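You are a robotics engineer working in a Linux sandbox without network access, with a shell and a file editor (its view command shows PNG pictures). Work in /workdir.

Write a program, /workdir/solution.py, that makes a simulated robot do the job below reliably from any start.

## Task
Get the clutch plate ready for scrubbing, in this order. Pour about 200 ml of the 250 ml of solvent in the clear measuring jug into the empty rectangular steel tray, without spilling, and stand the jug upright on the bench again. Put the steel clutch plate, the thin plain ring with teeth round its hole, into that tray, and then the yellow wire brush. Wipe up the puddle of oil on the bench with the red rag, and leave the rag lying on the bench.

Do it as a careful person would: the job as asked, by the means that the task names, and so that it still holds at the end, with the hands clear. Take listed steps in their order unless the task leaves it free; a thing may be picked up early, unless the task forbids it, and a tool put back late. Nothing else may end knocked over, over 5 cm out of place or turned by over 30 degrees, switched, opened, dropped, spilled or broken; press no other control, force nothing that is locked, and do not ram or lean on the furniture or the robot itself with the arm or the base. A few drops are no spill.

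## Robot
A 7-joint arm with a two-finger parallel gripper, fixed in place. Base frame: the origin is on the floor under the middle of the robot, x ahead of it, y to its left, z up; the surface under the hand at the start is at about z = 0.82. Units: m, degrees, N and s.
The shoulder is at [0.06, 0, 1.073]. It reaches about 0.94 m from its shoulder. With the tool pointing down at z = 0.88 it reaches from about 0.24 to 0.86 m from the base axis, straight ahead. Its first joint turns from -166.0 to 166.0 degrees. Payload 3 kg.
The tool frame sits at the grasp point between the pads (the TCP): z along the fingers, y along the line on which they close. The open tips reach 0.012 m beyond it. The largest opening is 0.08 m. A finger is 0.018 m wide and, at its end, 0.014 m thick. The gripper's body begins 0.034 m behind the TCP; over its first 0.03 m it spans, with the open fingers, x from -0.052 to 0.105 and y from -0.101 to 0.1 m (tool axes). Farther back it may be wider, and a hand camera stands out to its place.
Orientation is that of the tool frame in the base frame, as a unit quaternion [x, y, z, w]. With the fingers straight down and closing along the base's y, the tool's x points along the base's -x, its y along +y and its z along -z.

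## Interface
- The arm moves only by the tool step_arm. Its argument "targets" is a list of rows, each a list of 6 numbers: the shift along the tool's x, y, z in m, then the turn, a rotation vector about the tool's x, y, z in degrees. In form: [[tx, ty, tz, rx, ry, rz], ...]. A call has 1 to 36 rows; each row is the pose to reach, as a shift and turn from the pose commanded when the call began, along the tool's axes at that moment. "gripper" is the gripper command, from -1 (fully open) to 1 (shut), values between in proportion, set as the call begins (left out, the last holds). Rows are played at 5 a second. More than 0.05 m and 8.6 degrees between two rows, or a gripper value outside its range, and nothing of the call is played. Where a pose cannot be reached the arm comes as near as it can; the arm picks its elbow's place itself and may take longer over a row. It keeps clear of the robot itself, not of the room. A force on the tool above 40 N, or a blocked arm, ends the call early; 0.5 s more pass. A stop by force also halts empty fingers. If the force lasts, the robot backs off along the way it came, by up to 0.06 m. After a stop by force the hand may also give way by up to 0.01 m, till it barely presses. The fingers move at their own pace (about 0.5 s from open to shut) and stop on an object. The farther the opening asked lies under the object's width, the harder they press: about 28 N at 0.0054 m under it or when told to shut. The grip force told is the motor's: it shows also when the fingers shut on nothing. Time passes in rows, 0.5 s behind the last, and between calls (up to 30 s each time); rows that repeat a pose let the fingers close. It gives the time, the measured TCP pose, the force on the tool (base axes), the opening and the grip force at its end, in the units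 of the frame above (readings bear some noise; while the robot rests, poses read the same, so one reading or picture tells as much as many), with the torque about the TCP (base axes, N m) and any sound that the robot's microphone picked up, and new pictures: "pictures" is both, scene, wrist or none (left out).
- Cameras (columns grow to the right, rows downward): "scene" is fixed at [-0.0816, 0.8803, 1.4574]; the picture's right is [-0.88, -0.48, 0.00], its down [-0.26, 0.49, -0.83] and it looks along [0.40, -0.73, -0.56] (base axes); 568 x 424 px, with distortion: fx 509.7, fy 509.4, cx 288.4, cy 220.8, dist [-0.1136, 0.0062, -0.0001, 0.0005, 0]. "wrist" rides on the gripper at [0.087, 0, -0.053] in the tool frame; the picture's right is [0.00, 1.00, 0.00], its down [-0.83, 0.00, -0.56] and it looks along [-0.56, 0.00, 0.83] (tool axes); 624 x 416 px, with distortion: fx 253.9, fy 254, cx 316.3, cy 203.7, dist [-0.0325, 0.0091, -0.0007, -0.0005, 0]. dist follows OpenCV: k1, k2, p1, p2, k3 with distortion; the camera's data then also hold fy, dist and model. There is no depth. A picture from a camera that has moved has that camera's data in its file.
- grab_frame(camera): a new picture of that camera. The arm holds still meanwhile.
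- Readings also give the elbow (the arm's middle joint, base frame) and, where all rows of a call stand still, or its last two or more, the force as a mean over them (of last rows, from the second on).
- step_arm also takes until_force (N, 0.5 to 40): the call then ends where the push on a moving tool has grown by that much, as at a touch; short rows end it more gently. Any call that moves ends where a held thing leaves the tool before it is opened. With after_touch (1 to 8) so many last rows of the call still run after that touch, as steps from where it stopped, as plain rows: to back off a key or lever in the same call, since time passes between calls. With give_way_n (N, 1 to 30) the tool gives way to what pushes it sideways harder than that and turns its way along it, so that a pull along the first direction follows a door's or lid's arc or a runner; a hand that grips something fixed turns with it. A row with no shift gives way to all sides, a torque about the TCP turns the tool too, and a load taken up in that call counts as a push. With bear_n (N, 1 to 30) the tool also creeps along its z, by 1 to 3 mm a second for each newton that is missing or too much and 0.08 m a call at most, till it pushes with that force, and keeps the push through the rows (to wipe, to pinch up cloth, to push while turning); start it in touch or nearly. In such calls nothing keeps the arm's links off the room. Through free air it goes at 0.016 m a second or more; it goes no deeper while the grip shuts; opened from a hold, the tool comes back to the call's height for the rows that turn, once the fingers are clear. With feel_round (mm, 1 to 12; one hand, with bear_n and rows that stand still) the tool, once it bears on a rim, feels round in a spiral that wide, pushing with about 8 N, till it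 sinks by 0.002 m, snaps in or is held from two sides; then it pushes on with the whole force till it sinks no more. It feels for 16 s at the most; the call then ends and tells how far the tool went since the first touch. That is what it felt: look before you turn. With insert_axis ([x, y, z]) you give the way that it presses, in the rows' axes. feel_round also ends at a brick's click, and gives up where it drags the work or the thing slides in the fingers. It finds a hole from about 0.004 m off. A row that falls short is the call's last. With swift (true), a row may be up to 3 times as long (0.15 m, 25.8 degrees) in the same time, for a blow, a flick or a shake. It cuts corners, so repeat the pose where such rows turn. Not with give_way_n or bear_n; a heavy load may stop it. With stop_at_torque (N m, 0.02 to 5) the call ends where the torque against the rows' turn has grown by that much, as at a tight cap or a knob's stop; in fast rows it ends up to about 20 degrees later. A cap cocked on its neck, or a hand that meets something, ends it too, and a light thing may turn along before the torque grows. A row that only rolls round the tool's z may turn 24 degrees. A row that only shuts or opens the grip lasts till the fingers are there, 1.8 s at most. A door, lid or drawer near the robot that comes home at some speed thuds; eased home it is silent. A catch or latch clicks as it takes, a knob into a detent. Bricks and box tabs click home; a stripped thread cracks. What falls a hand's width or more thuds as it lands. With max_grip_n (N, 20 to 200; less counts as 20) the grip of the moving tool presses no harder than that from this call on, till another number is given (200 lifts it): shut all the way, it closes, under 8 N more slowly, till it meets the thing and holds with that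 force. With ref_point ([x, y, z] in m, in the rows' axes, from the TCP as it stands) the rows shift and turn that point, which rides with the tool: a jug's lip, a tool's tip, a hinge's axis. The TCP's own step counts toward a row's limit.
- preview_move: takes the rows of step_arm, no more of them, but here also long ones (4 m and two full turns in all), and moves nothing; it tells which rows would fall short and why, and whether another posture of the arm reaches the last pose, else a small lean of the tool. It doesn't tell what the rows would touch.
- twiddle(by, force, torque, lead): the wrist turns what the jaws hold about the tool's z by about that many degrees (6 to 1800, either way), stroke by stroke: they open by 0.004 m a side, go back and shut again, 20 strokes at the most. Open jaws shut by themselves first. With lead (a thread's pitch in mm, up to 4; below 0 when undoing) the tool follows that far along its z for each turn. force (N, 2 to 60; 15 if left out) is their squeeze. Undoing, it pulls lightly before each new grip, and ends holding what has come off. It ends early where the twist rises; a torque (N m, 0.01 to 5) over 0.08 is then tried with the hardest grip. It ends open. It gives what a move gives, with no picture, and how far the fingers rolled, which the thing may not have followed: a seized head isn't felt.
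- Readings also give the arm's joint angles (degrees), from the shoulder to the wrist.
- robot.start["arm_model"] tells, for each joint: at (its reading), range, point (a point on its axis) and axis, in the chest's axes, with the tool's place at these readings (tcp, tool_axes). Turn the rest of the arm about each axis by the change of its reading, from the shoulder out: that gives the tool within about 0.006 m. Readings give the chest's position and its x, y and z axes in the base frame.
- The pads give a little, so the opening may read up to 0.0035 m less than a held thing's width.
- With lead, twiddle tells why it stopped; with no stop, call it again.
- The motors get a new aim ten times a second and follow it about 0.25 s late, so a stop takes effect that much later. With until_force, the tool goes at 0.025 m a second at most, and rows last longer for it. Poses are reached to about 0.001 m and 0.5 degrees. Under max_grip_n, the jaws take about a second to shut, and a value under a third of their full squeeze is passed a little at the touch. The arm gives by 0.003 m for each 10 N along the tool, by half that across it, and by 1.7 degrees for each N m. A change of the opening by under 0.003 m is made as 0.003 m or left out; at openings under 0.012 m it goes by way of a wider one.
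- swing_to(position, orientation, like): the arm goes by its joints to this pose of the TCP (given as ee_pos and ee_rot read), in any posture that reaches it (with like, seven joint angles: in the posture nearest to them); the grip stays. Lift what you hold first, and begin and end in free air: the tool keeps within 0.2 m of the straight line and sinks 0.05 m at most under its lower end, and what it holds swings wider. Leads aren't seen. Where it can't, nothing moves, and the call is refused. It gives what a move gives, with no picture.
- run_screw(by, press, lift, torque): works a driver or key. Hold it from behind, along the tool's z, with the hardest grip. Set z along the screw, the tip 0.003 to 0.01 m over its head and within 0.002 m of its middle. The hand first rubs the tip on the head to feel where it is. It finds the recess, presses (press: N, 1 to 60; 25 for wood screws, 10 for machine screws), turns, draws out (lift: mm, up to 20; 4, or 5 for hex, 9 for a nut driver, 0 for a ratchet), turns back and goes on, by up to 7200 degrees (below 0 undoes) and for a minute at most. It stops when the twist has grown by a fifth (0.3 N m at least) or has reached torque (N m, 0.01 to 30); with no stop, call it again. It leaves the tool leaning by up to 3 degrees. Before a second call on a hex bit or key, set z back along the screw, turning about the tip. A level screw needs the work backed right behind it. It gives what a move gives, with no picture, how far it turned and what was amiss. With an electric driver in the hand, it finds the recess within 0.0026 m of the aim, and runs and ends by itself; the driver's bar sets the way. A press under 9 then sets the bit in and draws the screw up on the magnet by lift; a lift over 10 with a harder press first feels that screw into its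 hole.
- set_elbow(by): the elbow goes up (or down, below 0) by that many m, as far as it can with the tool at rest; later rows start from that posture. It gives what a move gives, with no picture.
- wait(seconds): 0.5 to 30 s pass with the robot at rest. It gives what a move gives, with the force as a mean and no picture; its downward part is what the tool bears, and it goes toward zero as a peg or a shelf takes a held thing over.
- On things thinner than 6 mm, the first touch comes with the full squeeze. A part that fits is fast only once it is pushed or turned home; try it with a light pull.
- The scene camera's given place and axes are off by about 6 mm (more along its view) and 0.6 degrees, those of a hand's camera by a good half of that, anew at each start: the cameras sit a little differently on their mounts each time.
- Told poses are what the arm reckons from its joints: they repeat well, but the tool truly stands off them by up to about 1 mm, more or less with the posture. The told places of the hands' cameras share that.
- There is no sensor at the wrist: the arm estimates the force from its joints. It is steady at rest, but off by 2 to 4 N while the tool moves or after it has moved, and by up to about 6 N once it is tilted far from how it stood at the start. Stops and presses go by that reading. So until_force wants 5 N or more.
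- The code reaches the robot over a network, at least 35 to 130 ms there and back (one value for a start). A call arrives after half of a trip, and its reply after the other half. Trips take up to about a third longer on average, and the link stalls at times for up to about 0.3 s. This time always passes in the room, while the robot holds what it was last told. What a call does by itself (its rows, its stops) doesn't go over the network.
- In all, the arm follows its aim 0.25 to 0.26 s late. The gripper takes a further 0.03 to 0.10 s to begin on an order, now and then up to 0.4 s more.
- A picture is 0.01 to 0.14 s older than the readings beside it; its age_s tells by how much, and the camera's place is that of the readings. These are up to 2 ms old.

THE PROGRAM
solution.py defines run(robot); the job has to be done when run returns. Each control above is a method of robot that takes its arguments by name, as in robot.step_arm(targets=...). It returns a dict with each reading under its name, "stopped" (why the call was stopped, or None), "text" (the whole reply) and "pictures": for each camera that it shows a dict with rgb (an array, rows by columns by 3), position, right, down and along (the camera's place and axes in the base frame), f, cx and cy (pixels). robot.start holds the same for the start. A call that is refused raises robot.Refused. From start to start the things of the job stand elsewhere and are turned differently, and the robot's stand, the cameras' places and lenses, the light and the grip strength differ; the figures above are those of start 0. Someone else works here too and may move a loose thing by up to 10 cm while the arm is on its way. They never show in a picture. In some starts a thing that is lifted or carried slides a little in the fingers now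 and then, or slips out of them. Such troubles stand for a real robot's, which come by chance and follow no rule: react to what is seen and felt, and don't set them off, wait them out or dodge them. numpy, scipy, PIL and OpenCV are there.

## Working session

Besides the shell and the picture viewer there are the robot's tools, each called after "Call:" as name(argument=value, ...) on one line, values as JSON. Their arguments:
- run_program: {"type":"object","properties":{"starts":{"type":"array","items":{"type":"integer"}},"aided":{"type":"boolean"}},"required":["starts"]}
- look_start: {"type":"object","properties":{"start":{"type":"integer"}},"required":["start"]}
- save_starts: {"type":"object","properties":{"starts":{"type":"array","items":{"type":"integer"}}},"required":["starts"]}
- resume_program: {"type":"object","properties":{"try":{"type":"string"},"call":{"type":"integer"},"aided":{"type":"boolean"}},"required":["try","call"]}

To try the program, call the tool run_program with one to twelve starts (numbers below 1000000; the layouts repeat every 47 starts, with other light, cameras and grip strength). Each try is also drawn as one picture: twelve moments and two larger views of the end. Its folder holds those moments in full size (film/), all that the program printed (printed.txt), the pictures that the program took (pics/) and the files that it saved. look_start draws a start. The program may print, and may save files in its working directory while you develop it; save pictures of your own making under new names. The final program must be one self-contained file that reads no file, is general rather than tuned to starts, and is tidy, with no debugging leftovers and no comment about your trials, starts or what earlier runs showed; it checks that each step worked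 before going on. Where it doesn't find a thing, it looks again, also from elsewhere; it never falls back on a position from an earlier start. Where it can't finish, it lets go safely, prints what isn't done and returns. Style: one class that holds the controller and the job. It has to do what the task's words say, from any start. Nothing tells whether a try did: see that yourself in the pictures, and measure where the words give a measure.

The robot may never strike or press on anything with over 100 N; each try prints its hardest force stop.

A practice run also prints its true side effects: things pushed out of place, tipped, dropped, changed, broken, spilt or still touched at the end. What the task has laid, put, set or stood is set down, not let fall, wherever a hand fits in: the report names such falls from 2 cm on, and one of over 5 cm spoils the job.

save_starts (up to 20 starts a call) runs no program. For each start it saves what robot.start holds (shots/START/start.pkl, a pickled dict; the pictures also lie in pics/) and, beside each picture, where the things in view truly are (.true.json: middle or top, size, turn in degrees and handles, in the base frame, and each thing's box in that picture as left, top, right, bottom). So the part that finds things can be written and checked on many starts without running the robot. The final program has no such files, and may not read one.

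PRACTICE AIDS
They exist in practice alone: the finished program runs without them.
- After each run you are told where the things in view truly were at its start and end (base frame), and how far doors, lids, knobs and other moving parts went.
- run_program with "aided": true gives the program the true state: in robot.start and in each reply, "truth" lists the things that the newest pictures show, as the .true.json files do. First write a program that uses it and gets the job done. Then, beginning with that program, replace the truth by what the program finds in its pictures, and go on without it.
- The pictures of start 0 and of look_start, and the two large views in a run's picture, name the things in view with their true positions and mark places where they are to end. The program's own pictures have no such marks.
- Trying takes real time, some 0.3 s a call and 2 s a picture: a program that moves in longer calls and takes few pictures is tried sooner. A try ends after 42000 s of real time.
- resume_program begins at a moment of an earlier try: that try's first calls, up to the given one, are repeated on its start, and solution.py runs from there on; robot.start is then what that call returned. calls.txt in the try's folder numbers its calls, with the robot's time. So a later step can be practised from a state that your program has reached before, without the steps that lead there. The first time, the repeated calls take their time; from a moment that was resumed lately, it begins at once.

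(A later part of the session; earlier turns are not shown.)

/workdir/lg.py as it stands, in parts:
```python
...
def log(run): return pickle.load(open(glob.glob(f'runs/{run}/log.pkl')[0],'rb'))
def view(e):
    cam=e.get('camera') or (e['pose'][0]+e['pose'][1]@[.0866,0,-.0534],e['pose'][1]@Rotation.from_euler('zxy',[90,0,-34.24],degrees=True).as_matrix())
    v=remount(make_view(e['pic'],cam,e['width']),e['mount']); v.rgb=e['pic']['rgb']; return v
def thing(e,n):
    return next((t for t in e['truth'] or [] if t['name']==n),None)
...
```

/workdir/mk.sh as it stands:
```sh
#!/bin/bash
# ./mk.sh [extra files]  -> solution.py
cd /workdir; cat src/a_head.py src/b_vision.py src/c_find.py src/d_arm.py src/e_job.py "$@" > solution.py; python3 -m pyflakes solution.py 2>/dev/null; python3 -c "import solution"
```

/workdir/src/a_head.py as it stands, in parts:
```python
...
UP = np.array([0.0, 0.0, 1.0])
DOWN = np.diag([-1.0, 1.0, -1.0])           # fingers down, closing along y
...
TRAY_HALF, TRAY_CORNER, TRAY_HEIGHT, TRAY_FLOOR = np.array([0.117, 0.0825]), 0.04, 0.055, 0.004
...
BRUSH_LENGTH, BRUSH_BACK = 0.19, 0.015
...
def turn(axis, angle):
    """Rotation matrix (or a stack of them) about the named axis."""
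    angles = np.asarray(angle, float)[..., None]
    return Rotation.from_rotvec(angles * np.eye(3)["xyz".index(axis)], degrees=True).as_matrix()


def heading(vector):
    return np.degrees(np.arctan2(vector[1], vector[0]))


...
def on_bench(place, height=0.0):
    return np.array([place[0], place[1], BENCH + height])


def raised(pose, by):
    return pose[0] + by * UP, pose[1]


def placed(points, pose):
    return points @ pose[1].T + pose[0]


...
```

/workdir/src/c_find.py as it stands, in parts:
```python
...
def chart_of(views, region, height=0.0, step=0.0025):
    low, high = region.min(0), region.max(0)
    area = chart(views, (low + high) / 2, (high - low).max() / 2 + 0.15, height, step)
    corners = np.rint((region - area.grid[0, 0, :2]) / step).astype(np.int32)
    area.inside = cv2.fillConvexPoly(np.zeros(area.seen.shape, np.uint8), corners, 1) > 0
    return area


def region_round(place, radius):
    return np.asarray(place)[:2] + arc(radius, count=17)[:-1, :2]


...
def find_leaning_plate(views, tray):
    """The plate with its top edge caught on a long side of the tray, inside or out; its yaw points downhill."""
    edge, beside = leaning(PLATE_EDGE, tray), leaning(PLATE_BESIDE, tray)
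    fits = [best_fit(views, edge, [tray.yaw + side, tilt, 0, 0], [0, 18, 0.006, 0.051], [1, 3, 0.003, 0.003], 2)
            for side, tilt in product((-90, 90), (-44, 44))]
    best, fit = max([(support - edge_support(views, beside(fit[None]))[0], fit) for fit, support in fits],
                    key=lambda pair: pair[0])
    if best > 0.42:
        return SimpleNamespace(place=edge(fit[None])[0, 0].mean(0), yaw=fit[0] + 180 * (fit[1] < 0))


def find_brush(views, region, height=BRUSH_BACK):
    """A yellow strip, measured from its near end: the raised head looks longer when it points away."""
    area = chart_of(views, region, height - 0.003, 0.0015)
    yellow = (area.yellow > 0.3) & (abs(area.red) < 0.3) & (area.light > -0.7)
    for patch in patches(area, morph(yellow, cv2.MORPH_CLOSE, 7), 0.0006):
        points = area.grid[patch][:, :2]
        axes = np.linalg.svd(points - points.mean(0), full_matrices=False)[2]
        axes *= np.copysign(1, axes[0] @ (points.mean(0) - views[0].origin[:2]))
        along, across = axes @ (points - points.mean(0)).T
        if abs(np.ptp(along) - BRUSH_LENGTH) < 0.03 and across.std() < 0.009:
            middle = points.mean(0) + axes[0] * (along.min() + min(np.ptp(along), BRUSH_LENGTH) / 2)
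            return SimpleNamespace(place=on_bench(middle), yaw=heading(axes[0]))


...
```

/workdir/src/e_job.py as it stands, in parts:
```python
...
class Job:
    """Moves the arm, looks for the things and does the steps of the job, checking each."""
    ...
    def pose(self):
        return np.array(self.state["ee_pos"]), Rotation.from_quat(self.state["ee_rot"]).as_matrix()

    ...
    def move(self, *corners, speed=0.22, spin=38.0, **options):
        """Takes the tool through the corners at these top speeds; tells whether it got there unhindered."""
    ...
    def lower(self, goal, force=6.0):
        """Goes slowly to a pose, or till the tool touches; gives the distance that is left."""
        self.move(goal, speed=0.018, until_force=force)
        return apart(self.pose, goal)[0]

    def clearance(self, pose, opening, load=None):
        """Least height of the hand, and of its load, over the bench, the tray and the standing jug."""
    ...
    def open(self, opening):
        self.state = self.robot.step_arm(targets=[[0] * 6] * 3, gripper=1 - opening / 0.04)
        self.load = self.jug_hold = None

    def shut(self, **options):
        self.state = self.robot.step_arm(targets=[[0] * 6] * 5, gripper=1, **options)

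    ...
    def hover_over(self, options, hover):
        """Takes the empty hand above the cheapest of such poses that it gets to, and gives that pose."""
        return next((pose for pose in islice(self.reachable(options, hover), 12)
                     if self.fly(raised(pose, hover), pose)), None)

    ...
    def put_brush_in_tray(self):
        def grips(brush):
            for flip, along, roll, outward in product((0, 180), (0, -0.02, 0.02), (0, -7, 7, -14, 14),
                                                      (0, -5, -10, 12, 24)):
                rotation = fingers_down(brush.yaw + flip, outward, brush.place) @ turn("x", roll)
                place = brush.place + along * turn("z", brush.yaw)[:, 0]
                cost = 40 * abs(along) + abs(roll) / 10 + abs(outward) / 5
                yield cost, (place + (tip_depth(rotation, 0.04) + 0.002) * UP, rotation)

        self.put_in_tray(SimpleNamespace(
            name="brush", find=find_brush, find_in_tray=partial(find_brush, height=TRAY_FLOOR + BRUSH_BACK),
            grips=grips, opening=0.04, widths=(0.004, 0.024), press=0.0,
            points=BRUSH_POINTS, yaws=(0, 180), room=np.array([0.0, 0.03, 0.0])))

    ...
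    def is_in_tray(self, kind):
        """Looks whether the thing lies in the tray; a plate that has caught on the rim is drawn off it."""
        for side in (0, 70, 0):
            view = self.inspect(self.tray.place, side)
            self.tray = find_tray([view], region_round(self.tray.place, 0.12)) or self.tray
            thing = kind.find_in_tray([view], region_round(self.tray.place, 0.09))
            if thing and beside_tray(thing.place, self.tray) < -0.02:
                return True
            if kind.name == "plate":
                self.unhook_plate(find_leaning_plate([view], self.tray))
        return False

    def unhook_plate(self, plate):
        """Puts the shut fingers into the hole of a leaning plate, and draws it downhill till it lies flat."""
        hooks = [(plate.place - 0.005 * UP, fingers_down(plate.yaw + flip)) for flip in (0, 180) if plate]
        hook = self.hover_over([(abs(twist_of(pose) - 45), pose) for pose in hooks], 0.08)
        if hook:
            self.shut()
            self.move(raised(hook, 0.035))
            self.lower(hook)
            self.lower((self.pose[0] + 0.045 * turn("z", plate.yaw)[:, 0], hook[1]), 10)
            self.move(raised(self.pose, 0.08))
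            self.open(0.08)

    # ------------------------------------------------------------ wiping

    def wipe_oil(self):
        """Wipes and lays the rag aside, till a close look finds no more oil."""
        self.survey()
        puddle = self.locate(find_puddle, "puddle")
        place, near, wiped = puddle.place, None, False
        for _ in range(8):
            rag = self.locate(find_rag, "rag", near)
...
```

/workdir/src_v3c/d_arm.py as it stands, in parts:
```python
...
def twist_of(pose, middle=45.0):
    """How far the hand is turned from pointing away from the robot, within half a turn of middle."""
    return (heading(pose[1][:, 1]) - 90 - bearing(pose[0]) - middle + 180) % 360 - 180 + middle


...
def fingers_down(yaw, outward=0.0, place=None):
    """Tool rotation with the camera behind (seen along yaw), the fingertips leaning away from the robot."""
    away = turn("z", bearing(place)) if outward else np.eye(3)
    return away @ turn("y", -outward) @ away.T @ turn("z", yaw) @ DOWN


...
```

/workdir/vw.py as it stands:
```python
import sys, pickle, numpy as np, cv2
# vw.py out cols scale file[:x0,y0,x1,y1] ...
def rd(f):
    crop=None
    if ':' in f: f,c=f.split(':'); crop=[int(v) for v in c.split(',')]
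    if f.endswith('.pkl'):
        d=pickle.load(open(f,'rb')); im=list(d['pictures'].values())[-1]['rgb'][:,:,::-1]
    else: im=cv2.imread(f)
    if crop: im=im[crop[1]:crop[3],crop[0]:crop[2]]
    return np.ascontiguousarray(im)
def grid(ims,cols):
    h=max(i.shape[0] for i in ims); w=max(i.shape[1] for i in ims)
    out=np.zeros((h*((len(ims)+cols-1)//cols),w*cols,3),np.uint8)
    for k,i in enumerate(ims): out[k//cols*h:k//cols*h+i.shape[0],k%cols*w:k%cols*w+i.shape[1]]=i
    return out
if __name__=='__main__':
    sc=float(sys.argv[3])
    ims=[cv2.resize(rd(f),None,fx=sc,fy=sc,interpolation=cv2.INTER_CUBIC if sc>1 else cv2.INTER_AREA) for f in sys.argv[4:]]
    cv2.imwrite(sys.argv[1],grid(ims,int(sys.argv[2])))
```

View /workdir/tmp/a.png

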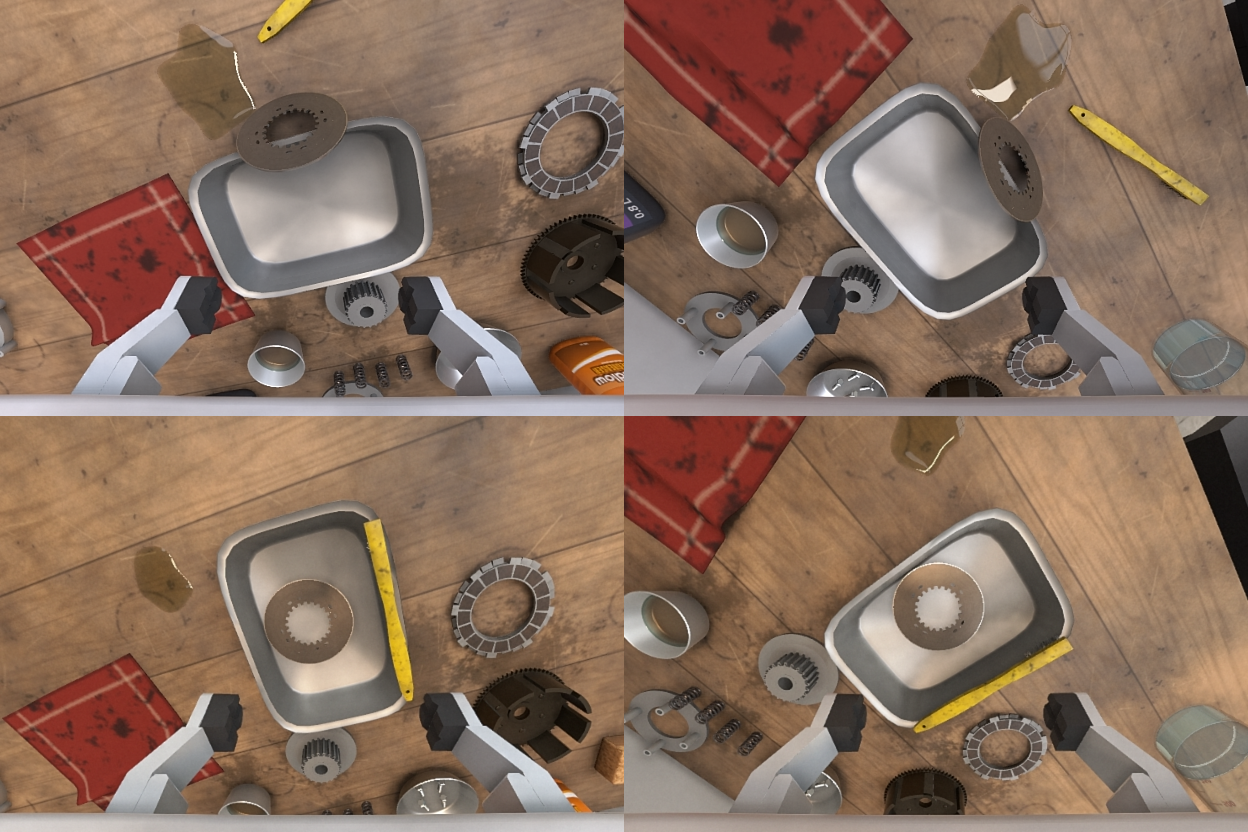

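```bash
cd /workdir && cp -r src src_v4a && python3 - <<'E'
import re
def sub(f,a,b):
    s=open(f).read(); assert s.count(a)==1,(f,a,s.count(a)); open(f,'w').write(s.replace(a,b))
C,J='src/c_find.py','src/e_job.py'
sub(C,'''        return SimpleNamespace(place=edge(fit[None])[0, 0].mean(0), yaw=fit[0] + 180 * (fit[1] < 0))''',
'''        return SimpleNamespace(place=edge(fit[None])[0, 0].mean(0), yaw=fit[0] + 180 * (fit[1] < 0), tilt=abs(fit[1]))''')
sub(C,'''def find_brush(views, region, height=BRUSH_BACK):
    """A yellow strip, measured from its near end: the raised head looks longer when it points away."""
    area = chart_of(views, region, height - 0.003, 0.0015)
''','''def find_brush_at(views, region, height):
    """A yellow strip, measured from its near end: the raised head looks longer when it points away."""
    area = chart_of(views, region, height + BRUSH_BACK - 0.003, 0.0015)
''')
sub(C,'''            return SimpleNamespace(place=on_bench(middle), yaw=heading(axes[0]))
''','''            return SimpleNamespace(place=on_bench(middle, height), yaw=heading(axes[0]))


def find_brush(views, region):
    """The brush on the bench, or else on the rim of the tray."""
    return find_brush_at(views, region, 0.0) or find_brush_at(views, region, TRAY_HEIGHT - 0.004)
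''')
sub(J,'find_in_tray=partial(find_brush, height=TRAY_FLOOR + BRUSH_BACK)','find_in_tray=partial(find_brush_at, height=TRAY_FLOOR)')
s=open(J).read()
i=s.index('    def unhook_plate'); j=s.index('    # ------------------------------------------------------------ wiping')
s=s[:i]+'''    def unhook_plate(self, plate):
        """Puts the shut fingers into the hole of a leaning plate, and draws it downhill till it lies flat."""
        downhill = turn("z", plate.yaw)
        hooks = [(abs(plate.tilt - 28 - lean), (plate.place - 0.005 * UP, downhill @ turn("y", lean) @ flip @ DOWN))
                 for lean in range(0, 36, 5) for flip in turn("z", [0, 180])]
        hook = self.hover_over([(cost + abs(twist_of(pose) - 45) / 100, pose) for cost, pose in hooks
                                if self.clearance(pose, 0.0) > 0], 0.08)
        if hook:
            self.shut()
            self.move((placed(-0.035 * UP, hook), hook[1]))
            self.lower(hook)
            upright = fingers_down(heading(hook[1][:, 1]) - 90)
            self.lower((on_bench(self.pose[0] + 0.045 * downhill[:, 0], 0.025), upright), 10)
            self.move(raised(self.pose, 0.08))
            self.open(0.08)

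'''+s[j:]
open(J,'w').write(s)
sub(J,'''            if kind.name == "plate":
                self.unhook_plate(find_leaning_plate([view], self.tray))
''','''            caught = kind.name == "plate" and find_leaning_plate([view], self.tray)
            if caught:
                self.unhook_plate(caught)
''')
E
./mk.sh src/z_dev.py tmp/x7.py; python3 - <<'E'
from lg import *
L=log('032_start2'); M=log('032_start6')
for i in (18,19,20):
    e=L[i]; p=find_leaning_plate([view(e)],e['tray']); t=thing(e,'steel clutch plate'); print(p,t['centre'],t['tilt'])
    j=Job.__new__(Job); j.tray=e['tray']; j.jug=None; j.jug_hold=None
    d=turn('z',p.yaw)
    print([[round(j.clearance((p.place-0.005*UP,d@turn('y',l)@f@DOWN),0),3) for l in range(0,36,5)] for f in turn('z',[0,180])], (d@turn('y',25)@DOWN)[:,2])
for i in range(11,30):
    if i>=len(M): break
    e=M[i]; t=thing(e,'yellow wire brush')
    if t:
        b=find_brush([view(e)],region_round(t['centre'],.17)); print(i,e['tag'][-22:],None if b is None else ((b.place-t['centre'])*1000,round(b.yaw)), find_brush_at([view(e)],region_round(t['centre'],.17),TRAY_FLOOR) is not None)
E
```

```text
namespace(place=array([ 0.58, -0.16,  0.86]), yaw=np.float64(179.77777777777777), tilt=np.float64(54.0)) [0.578, -0.159, 0.864] 53
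[[np.float64(-0.016), np.float64(-0.015), np.float64(-0.014), np.float64(-0.013), np.float64(-0.013), np.float64(-0.012), np.float64(-0.011), np.float64(-0.011)], [np.float64(-0.016), np.float64(-0.015), np.float64(-0.014), np.float64(-0.013), np.float64(-0.013), np.float64(-0.012), np.float64(-0.011), np.float64(-0.011)]] [ 0.42 -0.   -0.91]
namespace(place=array([ 0.58, -0.16,  0.86]), yaw=np.float64(179.77777777777777), tilt=np.float64(54.0)) [0.578, -0.159, 0.864] 54
[[np.float64(-0.016), np.float64(-0.015), np.float64(-0.014), np.float64(-0.013), np.float64(-0.013), np.float64(-0.012), np.float64(-0.011), np.float64(-0.011)], [np.float64(-0.016), np.float64(-0.015), np.float64(-0.014), np.float64(-0.013), np.float64(-0.013), np.float64(-0.012), np.float64(-0.011), np.float64(-0.011)]] [ 0.42 -0.   -0.91]
namespace(place=array([ 0.58, -0.16,  0.86]), yaw=np.float64(180.0), tilt=np.float64(53.0)) [0.579, -0.159, 0.864] 53
[[np.float64(-0.016), np.float64(-0.015), np.float64(-0.015), np.float64(-0.014), np.float64(-0.013), np.float64(-0.012), np.float64(-0.012), np.float64(-0.011)], [np.float64(-0.016), np.float64(-0.015), np.float64(-0.015), np.float64(-0.014), np.float64(-0.013), np.float64(-0.012), np.float64(-0.012), np.float64(-0.011)]] [ 0.42 -0.   -0.91]
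11 s_in_tray/inspect/look (array([  3.05,  11.42, -59.  ]), -2) True
12 s_in_tray/inspect/look (array([-0.71,  3.77, -8.  ]), -4) False
13 s_in_tray/inspect/look (array([  4.34,  11.26, -59.  ]), -2) True
14 ay/locate/inspect/look (array([ 1.76,  0.87, -8.  ]), -1) False
15 ay/locate/inspect/look (array([-1.72,  2.6 , -8.  ]), -2) False
16 ay/locate/inspect/look (array([-1.63, -1.94, -8.  ]), 1) False
17 ray/locate/survey/look (array([ 14.83,  21.94, -59.  ]), -2) True
18 ray/locate/survey/look (array([ 14.97,  -4.08, -59.  ]), 0) True
19 ray/locate/survey/look (array([  7.23, -32.62, -59.  ]), 2) True
20 ray/locate/survey/look (array([ 29.66, -41.46, -59.  ]), 3) True
21 ray/locate/survey/look None False
22 ay/locate/inspect/look (array([ 1.02,  1.28, -8.  ]), -1) False
23 ay/locate/inspect/look (array([-3.37,  3.53, -8.  ]), -3) False
24 ay/locate/inspect/look (array([ 0.53, -1.9 , -8.  ]), -179) False
25 ray/locate/survey/look (array([ 36.11,  25.28, -59.  ]), -3) True
26 ray/locate/survey/look (array([ 12.06,  17.87, -59.  ]), -2) True
27 ray/locate/survey/look (array([ 13.48,  -8.59, -59.  ]), 0) True
28 ray/locate/survey/look (array([ 18.24, -37.97, -59.  ]), 2) True
29 ray/locate/survey/look None False
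```

```bash
cd /workdir && python3 - <<'E'
J='src/e_job.py'
s=open(J).read()
i=s.index('        downhill = turn("z", plate.yaw)'); j=s.index('        if hook:')
s=s[:i]+'''        downhill, lean = turn("z", plate.yaw), max(0, plate.tilt - 28)
        hooks = [(plate.place - 0.005 * UP, downhill @ turn("y", lean) @ fingers_down(flip)) for flip in (0, 180)]
        hook = self.hover_over([(abs(twist_of(pose) - 45) - 100 * pose[1][2, 0], pose) for pose in hooks], 0.08)
'''+s[j:]
open(J,'w').write(s)
E
./mk.sh src/z_dev.py tmp/x7.py; awk 'length>120' src/[a-e]_*.py
```

```text
(no output)
```

Call:
run_program(starts=[2,6,11,3], aided=true)

```text
start 2: the program ran to its end; ended at 274 s after 218 calls; force stops 0; side effects: none; picture: runs/033_start2/film.png
truly, at the start (base frame, m): measuring jug middle [0.477, 0.247, 0.892], turned 156.0 degrees; wash tray middle [0.67, -0.16, 0.847], turned 90.0 degrees; workbench top top [0.708, -0.13, 0.82], turned -90.0 degrees; steel clutch plate middle [0.419, -0.517, 0.821], turned 98.0 degrees; yellow wire brush middle [0.451, -0.081, 0.826], turned 114.0 degrees; red rag middle [0.72, -0.42, 0.823], its own corners [[0.624, -0.554, 0.821], [0.841, -0.52, 0.821], [0.814, -0.286, 0.821], [0.59, -0.317, 0.821]], 99% lying open
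truly, at the end (base frame, m): measuring jug middle [0.477, 0.247, 0.892], turned 156.0 degrees; wash tray middle [0.669, -0.16, 0.847], turned 90.0 degrees; workbench top top [0.708, -0.13, 0.82], turned -90.0 degrees; steel clutch plate middle [0.666, -0.16, 0.825], turned 145.0 degrees; yellow wire brush middle [0.662, -0.158, 0.832], turned 89.0 degrees; red rag middle [0.72, -0.42, 0.823], its own corners [[0.624, -0.554, 0.821], [0.841, -0.52, 0.821], [0.814, -0.286, 0.821], [0.59, -0.317, 0.821]], 99% lying open; clutch hub middle [0.818, -0.13, 0.837], turned 0.0 degrees; oil dish middle [0.878, -0.27, 0.838], turned 0.0 degrees; friction disc middle [0.678, 0.141, 0.828], turned 26.0 degrees; friction disc middle [0.678, 0.143, 0.825], turned 13.0 degrees; clutch spring middle [0.953, -0.163, 0.835], turned 0.0 degrees; friction disc middle [0.678, 0.145, 0.822], turned 0.0 degrees; clutch spring middle [0.953, -0.095, 0.835], turned 0.0 degrees; clutch spring middle [0.961, -0.129, 0.835], turned 0.0 degrees; clutch spring middle [0.961, -0.197, 0.835], turned 0.0 degrees; clutch bolt middle [0.939, -0.005, 0.828], turned 8.0 degrees
(0.095, 0.1)
ok

start 6: the program ran to its end; ended at 142 s after 109 calls; force stops 0; side effects: steel plate was dropped, not set down; steel clutch plate was let fall 5 cm into its place; picture: runs/033_start6/film.png
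truly, at the start (base frame, m): measuring jug middle [0.39, 0.198, 0.892], turned 145.0 degrees; wash tray middle [0.573, -0.167, 0.847], turned -3.0 degrees; workbench top top [0.658, -0.23, 0.82], turned -90.0 degrees; steel clutch plate middle [0.427, -0.487, 0.821], turned 36.0 degrees; yellow wire brush middle [0.293, -0.199, 0.826], turned -94.0 degrees; red rag middle [0.67, -0.52, 0.823], its own corners [[0.574, -0.654, 0.821], [0.791, -0.62, 0.821], [0.764, -0.386, 0.821], [0.54, -0.417, 0.821]], 99% lying open
truly, at the end (base frame, m): measuring jug middle [0.39, 0.198, 0.892], turned 145.0 degrees; wash tray middle [0.573, -0.171, 0.847], turned -3.0 degrees; workbench top top [0.658, -0.23, 0.82], turned -90.0 degrees; steel clutch plate middle [0.567, -0.186, 0.825], turned 95.0 degrees; yellow wire brush middle [0.573, -0.163, 0.83], turned 176.0 degrees; red rag middle [0.67, -0.52, 0.823], its own corners [[0.574, -0.654, 0.821], [0.791, -0.62, 0.821], [0.764, -0.386, 0.821], [0.54, -0.417, 0.821]], 99% lying open; friction disc middle [0.628, 0.041, 0.828], turned 26.0 degrees; friction disc middle [0.628, 0.043, 0.825], turned 13.0 degrees; friction disc middle [0.628, 0.045, 0.822], turned 0.0 degrees; clutch hub middle [0.768, -0.23, 0.837], turned 0.0 degrees; clutch basket middle [0.788, 0.055, 0.84], turned 0.0 degrees; clutch bolt middle [0.889, -0.105, 0.828], turned 8.0 degrees; oil dish middle [0.828, -0.37, 0.838], turned 0.0 degrees; clutch bolt middle [0.889, -0.075, 0.828], turned -12.0 degrees; clutch spring middle [0.903, -0.195, 0.835], turned 0.0 degrees; clutch spring middle [0.911, -0.229, 0.835], turned 0.0 degrees
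(0.075, 0.075)
ok

start 11: the program ran to its end; ended at 108 s after 78 calls; force stops 0; side effects: steel clutch plate was let fall 3 cm into its place; picture: runs/033_start11/film.png
truly, at the start (base frame, m): measuring jug middle [0.352, 0.117, 0.892], turned 101.0 degrees; wash tray middle [0.62, -0.26, 0.847], turned 90.0 degrees; workbench top top [0.658, -0.23, 0.82], turned -90.0 degrees; steel clutch plate middle [0.375, -0.659, 0.821], turned 175.0 degrees; yellow wire brush middle [0.382, -0.132, 0.826], turned -75.0 degrees; red rag middle [0.67, -0.52, 0.823], its own corners [[0.574, -0.654, 0.821], [0.791, -0.62, 0.821], [0.764, -0.386, 0.821], [0.54, -0.417, 0.821]], 99% lying open
truly, at the end (base frame, m): measuring jug middle [0.352, 0.117, 0.892], turned 101.0 degrees; wash tray middle [0.62, -0.26, 0.847], turned 90.0 degrees; workbench top top [0.658, -0.23, 0.82], turned -90.0 degrees; steel clutch plate middle [0.604, -0.259, 0.825], turned -135.0 degrees; yellow wire brush middle [0.597, -0.256, 0.836], turned -94.0 degrees; red rag middle [0.67, -0.52, 0.823], its own corners [[0.574, -0.654, 0.821], [0.791, -0.62, 0.821], [0.764, -0.386, 0.821], [0.54, -0.417, 0.821]], 99% lying open; clutch hub middle [0.768, -0.23, 0.837], turned 0.0 degrees; oil dish middle [0.828, -0.37, 0.838], turned 0.0 degrees; friction disc middle [0.628, 0.041, 0.828], turned 26.0 degrees; friction disc middle [0.628, 0.043, 0.825], turned 13.0 degrees; clutch spring middle [0.903, -0.263, 0.835], turned 0.0 degrees; friction disc middle [0.628, 0.045, 0.822], turned 0.0 degrees; clutch spring middle [0.903, -0.195, 0.835], turned 0.0 degrees; clutch spring middle [0.911, -0.229, 0.835], turned 0.0 degrees; clutch spring middle [0.911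, -0.297, 0.835], turned 0.0 degrees; clutch bolt middle [0.889, -0.105, 0.828], turned 8.0 degrees
(0.068, 0.065)
ok

start 3: the program ran to its end; ended at 309 s after 221 calls; force stops 0; side effects: none; picture: runs/033_start3/film.png
truly, at the start (base frame, m): measuring jug middle [0.159, 0.374, 0.892], turned -4.0 degrees; wash tray middle [0.587, 0.29, 0.847], turned 135.0 degrees; workbench top top [0.593, 0.338, 0.82], turned -45.0 degrees; steel clutch plate middle [0.737, -0.115, 0.821], turned 2.0 degrees; yellow wire brush middle [0.376, 0.141, 0.826], turned 59.0 degrees; red rag middle [0.806, 0.142, 0.823], its own corners [[0.833, -0.022, 0.821], [0.963, 0.157, 0.821], [0.778, 0.302, 0.821], [0.642, 0.122, 0.821]], 99% lying open
truly, at the end (base frame, m): measuring jug middle [0.159, 0.374, 0.892], turned -4.0 degrees; wash tray middle [0.587, 0.29, 0.847], turned 135.0 degrees; workbench top top [0.593, 0.338, 0.82], turned -45.0 degrees; steel clutch plate middle [0.586, 0.291, 0.825], turned 30.0 degrees; yellow wire brush middle [0.588, 0.29, 0.836], turned 135.0 degrees; red rag middle [0.806, 0.142, 0.823], its own corners [[0.833, -0.022, 0.821], [0.963, 0.157, 0.821], [0.778, 0.302, 0.821], [0.642, 0.122, 0.821]], 99% lying open; clutch hub middle [0.67, 0.416, 0.837], turned 45.0 degrees; oil dish middle [0.812, 0.359, 0.838], turned 45.0 degrees; friction disc middle [0.38, 0.508, 0.828], turned 71.0 degrees; friction disc middle [0.378, 0.51, 0.825], turned 58.0 degrees; clutch spring middle [0.789, 0.488, 0.835], turned 45.0 degrees; friction disc middle [0.377, 0.511, 0.822], turned 45.0 degrees; clutch spring middle [0.741, 0.536, 0.835], turned 45.0 degrees; clutch spring middle [0.771, 0.517, 0.835], turned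 45.0 degrees; clutch spring middle [0.819, 0.469, 0.835], turned 45.0 degrees; clutch bolt middle [0.667, 0.589, 0.828], turned 53.0 degrees
(0.085, 0.09)
ok
```

```bash
cd /workdir; for s in 2 6 3; do echo == $s; grep -n "move-fail\|shut\|FORCED" runs/033_start$s/events.txt | cut -c1-200; done; ./mk.sh; cp -r src src_v4b; cp solution.py tmp/final_v4b.py; awk 'length>120' solution.py; wc -l solution.py; grep -n -i "truth\|pickle\|open(\"\|start [0-9]\|trial\b\|debug" solution.py
```

```text
== 2
12:   52 shut put_plate_in_tray/put_in_tray/pick_up [0.409, -0.558, 0.832] 43 w 0.028 31.8 j3 -10.9
13:   60 FORCED 0.095 slope 13.825
17:   78 shut put_plate_in_tray/put_in_tray/is_in_tray/unhook_plate [0.574, -0.164, 0.937] 18 w 0.0 24.2 j3 -1.3
24:  108 shut put_plate_in_tray/put_in_tray/slide_into_the_open/slide [0.52, -0.2, 0.904] 30 w 0.0 23.5 j3 -2.3
29:  140 shut put_plate_in_tray/put_in_tray/pick_up [0.449, -0.266, 0.832] 79 w 0.029 32.0 j3 -3.1
30:  144   move-fail put_plate_in_tray/put_in_tray/lower_into_tray/lower_into_tray/travel/move [0.488, -0.126, 0.863] [0.488, -0.126, 0.862] w 0.0 stopped in row 8: the held thing left the tool; the c
42:  177 shut put_plate_in_tray/put_in_tray/pick_up [0.505, -0.136, 0.832] 32 w 0.03 32.0 j3 -3.3
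50:  213 shut put_brush_in_tray/put_in_tray/pick_up [0.448, -0.081, 0.834] 119 w 0.014 31.6 j3 -2.7
51:  218 FORCED 0.1 slope 14.061
63:  255 shut put_brush_in_tray/put_in_tray/pick_up [0.527, -0.188, 0.842] -75 w 0.007 32.2 j3 1.0
== 6
12:   50 shut put_plate_in_tray/put_in_tray/pick_up [0.417, -0.526, 0.832] 41 w 0.029 32.6 j3 -10.3
13:   58 FORCED 0.075 slope 19.786
21:   89 shut put_brush_in_tray/put_in_tray/pick_up [0.293, -0.202, 0.834] 129 w 0.014 32.6 j3 -5.2
22:   98 FORCED 0.075 slope 14.018
34:  128 shut put_brush_in_tray/put_in_tray/pick_up [0.578, -0.094, 0.885] 12 w 0.014 32.9 j3 4.0
== 3
12:   54 shut put_plate_in_tray/put_in_tray/pick_up [0.758, -0.15, 0.832] 42 w 0.03 38.3 j3 -10.0
13:   62 FORCED 0.085 slope 14.394
17:   79 shut put_plate_in_tray/put_in_tray/is_in_tray/unhook_plate [0.499, 0.197, 0.924] 21 w 0.0 22.2 j3 -0.1
24:  110 shut put_plate_in_tray/put_in_tray/slide_into_the_open/slide [0.5, 0.149, 0.905] 30 w 0.0 29.4 j3 -3.1
29:  139 shut put_plate_in_tray/put_in_tray/pick_up [0.461, 0.098, 0.833] 76 w 0.029 38.0 j3 0.0
37:  172 shut put_brush_in_tray/put_in_tray/pick_up [0.377, 0.14, 0.834] 34 w 0.014 37.7 j3 -4.5
38:  180 FORCED 0.09 slope 13.848
50:  219 shut put_brush_in_tray/put_in_tray/pick_up [0.486, 0.181, 0.841] -74 w 0.0 30.0 j3 0.6
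55:  243 shut put_brush_in_tray/put_in_tray/pick_up [0.486, 0.181, 0.842] 106 w 0.0 29.8 j3 -4.2
58:  260 shut put_brush_in_tray/put_in_tray/slide_into_the_open/slide [0.5, 0.16, 0.904] 30 w 0.0 29.5 j3 0.9
63:  289 shut put_brush_in_tray/put_in_tray/pick_up [0.507, 0.11, 0.838] 102 w 0.014 37.9 j3 -0.4
1311 solution.py
```

Call:
run_program(starts=[1013,1014,1015,1016,1017,1018,1019,1020,1021,1022,1023,1024])

```text
start 1013: the program ran to its end; ended at 301 s after 198 calls; force stops 0; side effects: none; picture: runs/034_start1013/film.png
truly, at the start (base frame, m): measuring jug middle [0.226, 0.317, 0.892], turned 130.0 degrees; wash tray middle [0.587, 0.219, 0.847], turned 135.0 degrees; workbench top top [0.593, 0.267, 0.82], turned -45.0 degrees; steel clutch plate middle [0.667, -0.21, 0.821], turned -74.0 degrees; yellow wire brush middle [0.385, 0.104, 0.826], turned -142.0 degrees; red rag middle [0.806, 0.071, 0.823], its own corners [[0.833, -0.092, 0.821], [0.963, 0.086, 0.821], [0.778, 0.231, 0.821], [0.642, 0.051, 0.821]], 99% lying open
truly, at the end (base frame, m): measuring jug middle [0.262, 0.328, 0.892], turned -29.0 degrees; wash tray middle [0.587, 0.219, 0.847], turned 135.0 degrees; workbench top top [0.593, 0.267, 0.82], turned -45.0 degrees; yellow wire brush middle [0.59, 0.227, 0.833], turned -38.0 degrees; red rag middle [0.782, 0.011, 0.829], its own corners [[0.692, -0.08, 0.821], [0.88, 0.021, 0.821], [0.721, 0.094, 0.821], [0.696, 0.004, 0.821]], 46% lying open; clutch hub middle [0.67, 0.345, 0.837], turned 45.0 degrees; oil dish middle [0.812, 0.288, 0.838], turned 45.0 degrees
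The jug stands again, with about 51 ml left in it.
The job is done.

start 1014: the program ran to its end; ended at 311 s after 211 calls; force stops 0; side effects: none; picture: runs/034_start1014/film.png
truly, at the start (base frame, m): measuring jug middle [0.157, 0.342, 0.892], turned -145.0 degrees; wash tray middle [0.552, 0.325, 0.847], turned 135.0 degrees; workbench top top [0.557, 0.373, 0.82], turned -45.0 degrees; steel clutch plate middle [0.567, -0.098, 0.821], turned 94.0 degrees; yellow wire brush middle [0.358, 0.235, 0.826], turned -131.0 degrees; red rag middle [0.771, 0.177, 0.823], its own corners [[0.798, 0.014, 0.821], [0.927, 0.192, 0.821], [0.743, 0.338, 0.821], [0.606, 0.158, 0.821]], 99% lying open
truly, at the end (base frame, m): measuring jug middle [0.068, 0.478, 0.892], turned 1.0 degrees; wash tray middle [0.552, 0.325, 0.847], turned 135.0 degrees; workbench top top [0.557, 0.373, 0.82], turned -45.0 degrees; yellow wire brush middle [0.551, 0.327, 0.831], turned -45.0 degrees; red rag middle [0.745, 0.159, 0.829], its own corners [[0.704, 0.069, 0.821], [0.839, 0.17, 0.821], [0.668, 0.26, 0.824], [0.618, 0.124, 0.821]], 53% lying open; clutch hub middle [0.635, 0.451, 0.837], turned 45.0 degrees; oil dish middle [0.776, 0.395, 0.838], turned 45.0 degrees
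The jug stands again, with about 62 ml left in it.
The job is done.

start 1015: the program ran to its end; ended at 334 s after 233 calls; force stops 0; side effects: none; picture: runs/034_start1015/film.png
truly, at the start (base frame, m): measuring jug middle [0.198, 0.379, 0.892], turned -175.0 degrees; wash tray middle [0.587, 0.29, 0.847], turned 135.0 degrees; workbench top top [0.593, 0.338, 0.82], turned -45.0 degrees; steel clutch plate middle [0.549, -0.022, 0.821], turned 28.0 degrees; yellow wire brush middle [0.363, 0.148, 0.826], turned 72.0 degrees; red rag middle [0.806, 0.142, 0.823], its own corners [[0.833, -0.022, 0.821], [0.963, 0.157, 0.821], [0.778, 0.302, 0.821], [0.642, 0.122, 0.821]], 99% lying open
truly, at the end (base frame, m): measuring jug middle [0.251, 0.371, 0.892], turned -25.0 degrees; wash tray middle [0.587, 0.29, 0.847], turned 135.0 degrees; workbench top top [0.593, 0.338, 0.82], turned -45.0 degrees; yellow wire brush middle [0.589, 0.286, 0.831], turned 135.0 degrees; red rag middle [0.746, 0.103, 0.829], its own corners [[0.744, 0.012, 0.821], [0.776, 0.2, 0.821], [0.659, 0.16, 0.821], [0.643, 0.039, 0.821]], 43% lying open; clutch hub middle [0.67, 0.416, 0.837], turned 45.0 degrees; oil dish middle [0.812, 0.359, 0.838], turned 45.0 degrees
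The jug stands again, with about 51 ml left in it.
The job is done.

start 1016: the program ran to its end; ended at 337 s after 230 calls; force stops 0; side effects: none; picture: runs/034_start1016/film.png
truly, at the start (base frame, m): measuring jug middle [0.255, 0.304, 0.892], turned 67.0 degrees; wash tray middle [0.622, 0.254, 0.847], turned 135.0 degrees; workbench top top [0.628, 0.303, 0.82], turned -45.0 degrees; steel clutch plate middle [0.742, -0.174, 0.821], turned 123.0 degrees; yellow wire brush middle [0.372, 0.173, 0.826], turned 36.0 degrees; red rag middle [0.842, 0.106, 0.823], its own corners [[0.868, -0.057, 0.821], [0.998, 0.121, 0.821], [0.813, 0.267, 0.821], [0.677, 0.087, 0.821]], 99% lying open
truly, at the end (base frame, m): measuring jug middle [0.232, 0.372, 0.892], turned -22.0 degrees; wash tray middle [0.622, 0.254, 0.847], turned 135.0 degrees; workbench top top [0.628, 0.303, 0.82], turned -45.0 degrees; yellow wire brush middle [0.621, 0.253, 0.83], turned 137.0 degrees; red rag middle [0.801, 0.024, 0.83], its own corners [[0.744, -0.106, 0.821], [0.869, 0.068, 0.821], [0.743, 0.101, 0.821], [0.719, 0.02, 0.836]], 42% lying open; clutch hub middle [0.706, 0.38, 0.837], turned 45.0 degrees; oil dish middle [0.847, 0.324, 0.838], turned 45.0 degrees
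The jug stands again, with about 48 ml left in it.
The job is done.

start 1017: the program ran to its end; ended at 364 s after 257 calls; force stops 0; side effects: none; picture: runs/034_start1017/film.png
truly, at the start (base frame, m): measuring jug middle [0.26, 0.208, 0.892], turned 155.0 degrees; wash tray middle [0.587, 0.29, 0.847], turned 135.0 degrees; workbench top top [0.593, 0.338, 0.82], turned -45.0 degrees; steel clutch plate middle [0.437, 0.018, 0.821], turned -69.0 degrees; yellow wire brush middle [0.345, 0.31, 0.826], turned 128.0 degrees; red rag middle [0.806, 0.142, 0.823], its own corners [[0.833, -0.022, 0.821], [0.963, 0.157, 0.821], [0.778, 0.302, 0.821], [0.642, 0.122, 0.821]], 99% lying open; friction disc middle [0.38, 0.508, 0.828], turned 71.0 degrees; friction disc middle [0.378, 0.51, 0.825], turned 58.0 degrees; friction disc middle [0.377, 0.511, 0.822], turned 45.0 degrees
truly, at the end (base frame, m): measuring jug middle [0.117, 0.422, 0.892], turned -6.0 degrees; wash tray middle [0.587, 0.29, 0.847], turned 135.0 degrees; workbench top top [0.593, 0.338, 0.82], turned -45.0 degrees; yellow wire brush middle [0.59, 0.287, 0.831], turned 135.0 degrees; red rag middle [0.757, 0.074, 0.83], its own corners [[0.742, -0.031, 0.821], [0.844, 0.1, 0.821], [0.673, 0.148, 0.821], [0.657, 0.039, 0.821]], 39% lying open; clutch hub middle [0.67, 0.416, 0.837], turned 45.0 degrees; oil dish middle [0.812, 0.359, 0.838], turned 45.0 degrees
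The jug stands again, with about 58 ml left in it.
The job is done.

start 1018: the program ran to its end; ended at 308 s after 202 calls; force stops 1, the hardest at 40 N; side effects: none; picture: runs/034_start1018/film.png
truly, at the start (base frame, m): measuring jug middle [0.393, 0.182, 0.892], turned -94.0 degrees; wash tray middle [0.62, -0.21, 0.847], turned 90.0 degrees; workbench top top [0.658, -0.18, 0.82], turned -90.0 degrees; steel clutch plate middle [0.332, -0.209, 0.821], turned 109.0 degrees; yellow wire brush middle [0.356, -0.021, 0.826], turned -66.0 degrees; red rag middle [0.67, -0.47, 0.823], its own corners [[0.574, -0.604, 0.821], [0.791, -0.57, 0.821], [0.764, -0.336, 0.821], [0.54, -0.367, 0.821]], 99% lying open
truly, at the end (base frame, m): measuring jug middle [0.438, 0.216, 0.892], turned -58.0 degrees; wash tray middle [0.62, -0.21, 0.847], turned 90.0 degrees; workbench top top [0.658, -0.18, 0.82], turned -90.0 degrees; yellow wire brush middle [0.617, -0.207, 0.831], turned -91.0 degrees; red rag middle [0.593, -0.466, 0.828], its own corners [[0.501, -0.487, 0.821], [0.714, -0.513, 0.821], [0.56, -0.342, 0.821], [0.502, -0.45, 0.821]], 50% lying open; clutch hub middle [0.768, -0.18, 0.837], turned 0.0 degrees; oil dish middle [0.828, -0.32, 0.838], turned 0.0 degrees
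The jug stands again, with about 55 ml left in it.
The job is done.

start 1019: the program ran to its end; ended at 317 s after 202 calls; force stops 0; side effects: none; picture: runs/034_start1019/film.png
truly, at the start (base frame, m): measuring jug middle [0.1, 0.471, 0.892], turned -95.0 degrees; wash tray middle [0.552, 0.325, 0.847], turned 135.0 degrees; workbench top top [0.557, 0.373, 0.82], turned -45.0 degrees; steel clutch plate middle [0.669, -0.02, 0.821], turned -160.0 degrees; yellow wire brush middle [0.346, 0.173, 0.826], turned -153.0 degrees; red rag middle [0.771, 0.177, 0.823], its own corners [[0.798, 0.014, 0.821], [0.927, 0.192, 0.821], [0.743, 0.338, 0.821], [0.606, 0.158, 0.821]], 99% lying open
truly, at the end (base frame, m): measuring jug middle [0.122, 0.476, 0.892], turned -5.0 degrees; wash tray middle [0.552, 0.325, 0.847], turned 135.0 degrees; workbench top top [0.557, 0.373, 0.82], turned -45.0 degrees; yellow wire brush middle [0.548, 0.327, 0.831], turned -46.0 degrees; red rag middle [0.723, 0.133, 0.829], its own corners [[0.678, 0.036, 0.821], [0.833, 0.149, 0.821], [0.64, 0.21, 0.821], [0.618, 0.098, 0.821]], 48% lying open; clutch hub middle [0.635, 0.451, 0.837], turned 45.0 degrees; oil dish middle [0.776, 0.395, 0.838], turned 45.0 degrees
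truly, parts that move: degreaser spray trigger turns from 0 (shut) to 20 (open) degrees: -0 at the start, -0 to -0 on the way, -0 at the end
The jug stands again, with about 62 ml left in it.
The job is done.

start 1020: the program ran to its end; ended at 312 s after 207 calls; force stops 0; side effects: none; picture: runs/034_start1020/film.png
truly, at the start (base frame, m): measuring jug middle [0.218, 0.288, 0.892], turned 140.0 degrees; wash tray middle [0.552, 0.325, 0.847], turned 135.0 degrees; workbench top top [0.557, 0.373, 0.82], turned -45.0 degrees; steel clutch plate middle [0.71, -0.108, 0.821], turned -69.0 degrees; yellow wire brush middle [0.467, 0.066, 0.826], turned 120.0 degrees; red rag middle [0.771, 0.177, 0.823], its own corners [[0.798, 0.014, 0.821], [0.927, 0.192, 0.821], [0.743, 0.338, 0.821], [0.606, 0.157, 0.821]], 99% lying open
truly, at the end (base frame, m): measuring jug middle [0.281, 0.319, 0.892], turned -32.0 degrees; wash tray middle [0.552, 0.325, 0.847], turned 135.0 degrees; workbench top top [0.557, 0.373, 0.82], turned -45.0 degrees; yellow wire brush middle [0.552, 0.326, 0.83], turned 136.0 degrees; red rag middle [0.718, 0.137, 0.83], its own corners [[0.728, 0.074, 0.821], [0.709, 0.225, 0.821], [0.65, 0.188, 0.821], [0.639, 0.05, 0.821]], 36% lying open; clutch hub middle [0.635, 0.451, 0.837], turned 45.0 degrees; oil dish middle [0.776, 0.394, 0.838], turned 45.0 degrees
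The jug stands again, with about 53 ml left in it.
The job is done.

start 1021: the program ran to its end; ended at 372 s after 264 calls; force stops 0; side effects: none; picture: runs/034_start1021/film.png
truly, at the start (base frame, m): measuring jug middle [0.308, 0.47, 0.892], turned 135.0 degrees; wash tray middle [0.587, 0.361, 0.847], turned 135.0 degrees; workbench top top [0.593, 0.409, 0.82], turned -45.0 degrees; steel clutch plate middle [0.426, 0.105, 0.821], turned -64.0 degrees; yellow wire brush middle [0.27, 0.366, 0.826], turned 139.0 degrees; red rag middle [0.806, 0.213, 0.823], its own corners [[0.833, 0.049, 0.821], [0.962, 0.228, 0.821], [0.778, 0.373, 0.821], [0.642, 0.193, 0.821]], 99% lying open
truly, at the end (base frame, m): measuring jug middle [0.217, 0.617, 0.892], turned -13.0 degrees; wash tray middle [0.587, 0.361, 0.847], turned 135.0 degrees; workbench top top [0.593, 0.409, 0.82], turned -45.0 degrees; yellow wire brush middle [0.588, 0.36, 0.831], turned 136.0 degrees; red rag middle [0.762, 0.155, 0.827], its own corners [[0.756, 0.028, 0.821], [0.883, 0.209, 0.821], [0.672, 0.233, 0.821], [0.65, 0.122, 0.821]], 59% lying open; clutch hub middle [0.67, 0.486, 0.837], turned 45.0 degrees; oil dish middle [0.812, 0.43, 0.838], turned 45.0 degrees
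The jug stands again, with about 61 ml left in it.
The job is done.

start 1022: the program ran to its end; ended at 447 s after 321 calls; force stops 0; side effects: none; picture: runs/034_start1022/film.png
truly, at the start (base frame, m): measuring jug middle [0.16, 0.33, 0.892], turned 50.0 degrees; wash tray middle [0.552, 0.325, 0.847], turned 135.0 degrees; workbench top top [0.557, 0.373, 0.82], turned -45.0 degrees; steel clutch plate middle [0.591, -0.076, 0.821], turned 153.0 degrees; yellow wire brush middle [0.343, 0.227, 0.826], turned 34.0 degrees; red rag middle [0.771, 0.177, 0.823], its own corners [[0.798, 0.014, 0.821], [0.927, 0.192, 0.821], [0.743, 0.338, 0.821], [0.606, 0.158, 0.821]], 99% lying open
truly, at the end (base frame, m): measuring jug middle [0.162, 0.397, 0.892], turned -12.0 degrees; wash tray middle [0.552, 0.325, 0.847], turned 135.0 degrees; workbench top top [0.557, 0.373, 0.82], turned -45.0 degrees; yellow wire brush middle [0.554, 0.322, 0.831], turned 135.0 degrees; red rag middle [0.71, 0.112, 0.829], its own corners [[0.759, 0.003, 0.821], [0.768, 0.226, 0.821], [0.613, 0.168, 0.821], [0.655, 0.048, 0.821]], 49% lying open; clutch hub middle [0.635, 0.451, 0.837], turned 45.0 degrees
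The jug stands again, with about 56 ml left in it.
The job is done.

start 1023: the program ran to its end; ended at 326 s after 227 calls; force stops 0; side effects: none; picture: runs/034_start1023/film.png
truly, at the start (base frame, m): measuring jug middle [0.343, 0.435, 0.892], turned 135.0 degrees; wash tray middle [0.622, 0.325, 0.847], turned 135.0 degrees; workbench top top [0.628, 0.373, 0.82], turned -45.0 degrees; steel clutch plate middle [0.66, 0.008, 0.821], turned 28.0 degrees; yellow wire brush middle [0.241, 0.392, 0.826], turned -56.0 degrees; red rag middle [0.842, 0.177, 0.823], its own corners [[0.868, 0.014, 0.821], [0.998, 0.192, 0.821], [0.813, 0.338, 0.821], [0.677, 0.157, 0.821]], 99% lying open
truly, at the end (base frame, m): measuring jug middle [0.193, 0.649, 0.892], turned -11.0 degrees; wash tray middle [0.622, 0.325, 0.847], turned 135.0 degrees; workbench top top [0.628, 0.373, 0.82], turned -45.0 degrees; yellow wire brush middle [0.619, 0.326, 0.831], turned -46.0 degrees; red rag middle [0.79, 0.11, 0.828], its own corners [[0.745, 0.001, 0.828], [0.854, 0.132, 0.821], [0.702, 0.186, 0.821], [0.69, 0.074, 0.821]], 49% lying open; clutch hub middle [0.706, 0.451, 0.837], turned 45.0 degrees; oil dish middle [0.847, 0.394, 0.838], turned 45.0 degrees
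truly, parts that move: degreaser spray trigger turns from 0 (shut) to 20 (open) degrees: -0 at the start, -0 to -0 on the way, -0 at the end
The jug stands again, with about 54 ml left in it.
The job is done.

start 1024: the program ran to its end; ended at 320 s after 213 calls; force stops 0; side effects: none; picture: runs/034_start1024/film.png
truly, at the start (base frame, m): measuring jug middle [0.208, 0.424, 0.892], turned 118.0 degrees; wash tray middle [0.587, 0.29, 0.847], turned 135.0 degrees; workbench top top [0.593, 0.338, 0.82], turned -45.0 degrees; steel clutch plate middle [0.571, -0.119, 0.821], turned 132.0 degrees; yellow wire brush middle [0.336, 0.164, 0.826], turned -172.0 degrees; red rag middle [0.806, 0.142, 0.823], its own corners [[0.833, -0.022, 0.821], [0.963, 0.157, 0.821], [0.778, 0.302, 0.821], [0.642, 0.122, 0.821]], 99% lying open; clutch hub middle [0.67, 0.416, 0.837], turned 45.0 degrees; friction disc middle [0.38, 0.508, 0.828], turned 71.0 degrees; friction disc middle [0.378, 0.51, 0.825], turned 58.0 degrees; friction disc middle [0.377, 0.511, 0.822], turned 45.0 degrees
truly, at the end (base frame, m): measuring jug middle [0.235, 0.411, 0.892], turned -21.0 degrees; wash tray middle [0.587, 0.29, 0.847], turned 135.0 degrees; workbench top top [0.593, 0.338, 0.82], turned -45.0 degrees; yellow wire brush middle [0.587, 0.291, 0.831], turned -44.0 degrees; red rag middle [0.772, 0.054, 0.831], its own corners [[0.692, 0.008, 0.821], [0.876, 0.023, 0.821], [0.763, 0.183, 0.821], [0.68, 0.014, 0.821]], 45% lying open; clutch hub middle [0.67, 0.416, 0.837], turned 45.0 degrees; oil dish middle [0.812, 0.359, 0.838], turned 45.0 degrees
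truly, parts that move: degreaser spray trigger turns from 0 (shut) to 20 (open) degrees: -0 at the start, -0 to -0 on the way, -0 at the end
The jug stands again, with about 49 ml left in it.
The job is done.
```

```bash
cd /workdir; ls runs/034_start1013/pics | tail -3; ls runs/034_start1013/film | tail -4; python3 - <<'E'
import glob,cv2
from vw import grid
ims=[]
for s in range(1013,1025):
    f=sorted(glob.glob(f'runs/034_start{s}/pics/*wrist.png'))[-1]
    im=cv2.imread(f); im=cv2.resize(im,None,fx=.8,fy=.8,interpolation=cv2.INTER_AREA); cv2.putText(im,str(s),(5,22),0,.8,(255,255,255),2); ims.append(im)
cv2.imwrite('tmp/a.png',grid(ims,3))
E
```

```text
226_wrist.png
229_wrist.json
229_wrist.png
08_189s.png
09_223s.png
10_261s.png
11_301s.png
```

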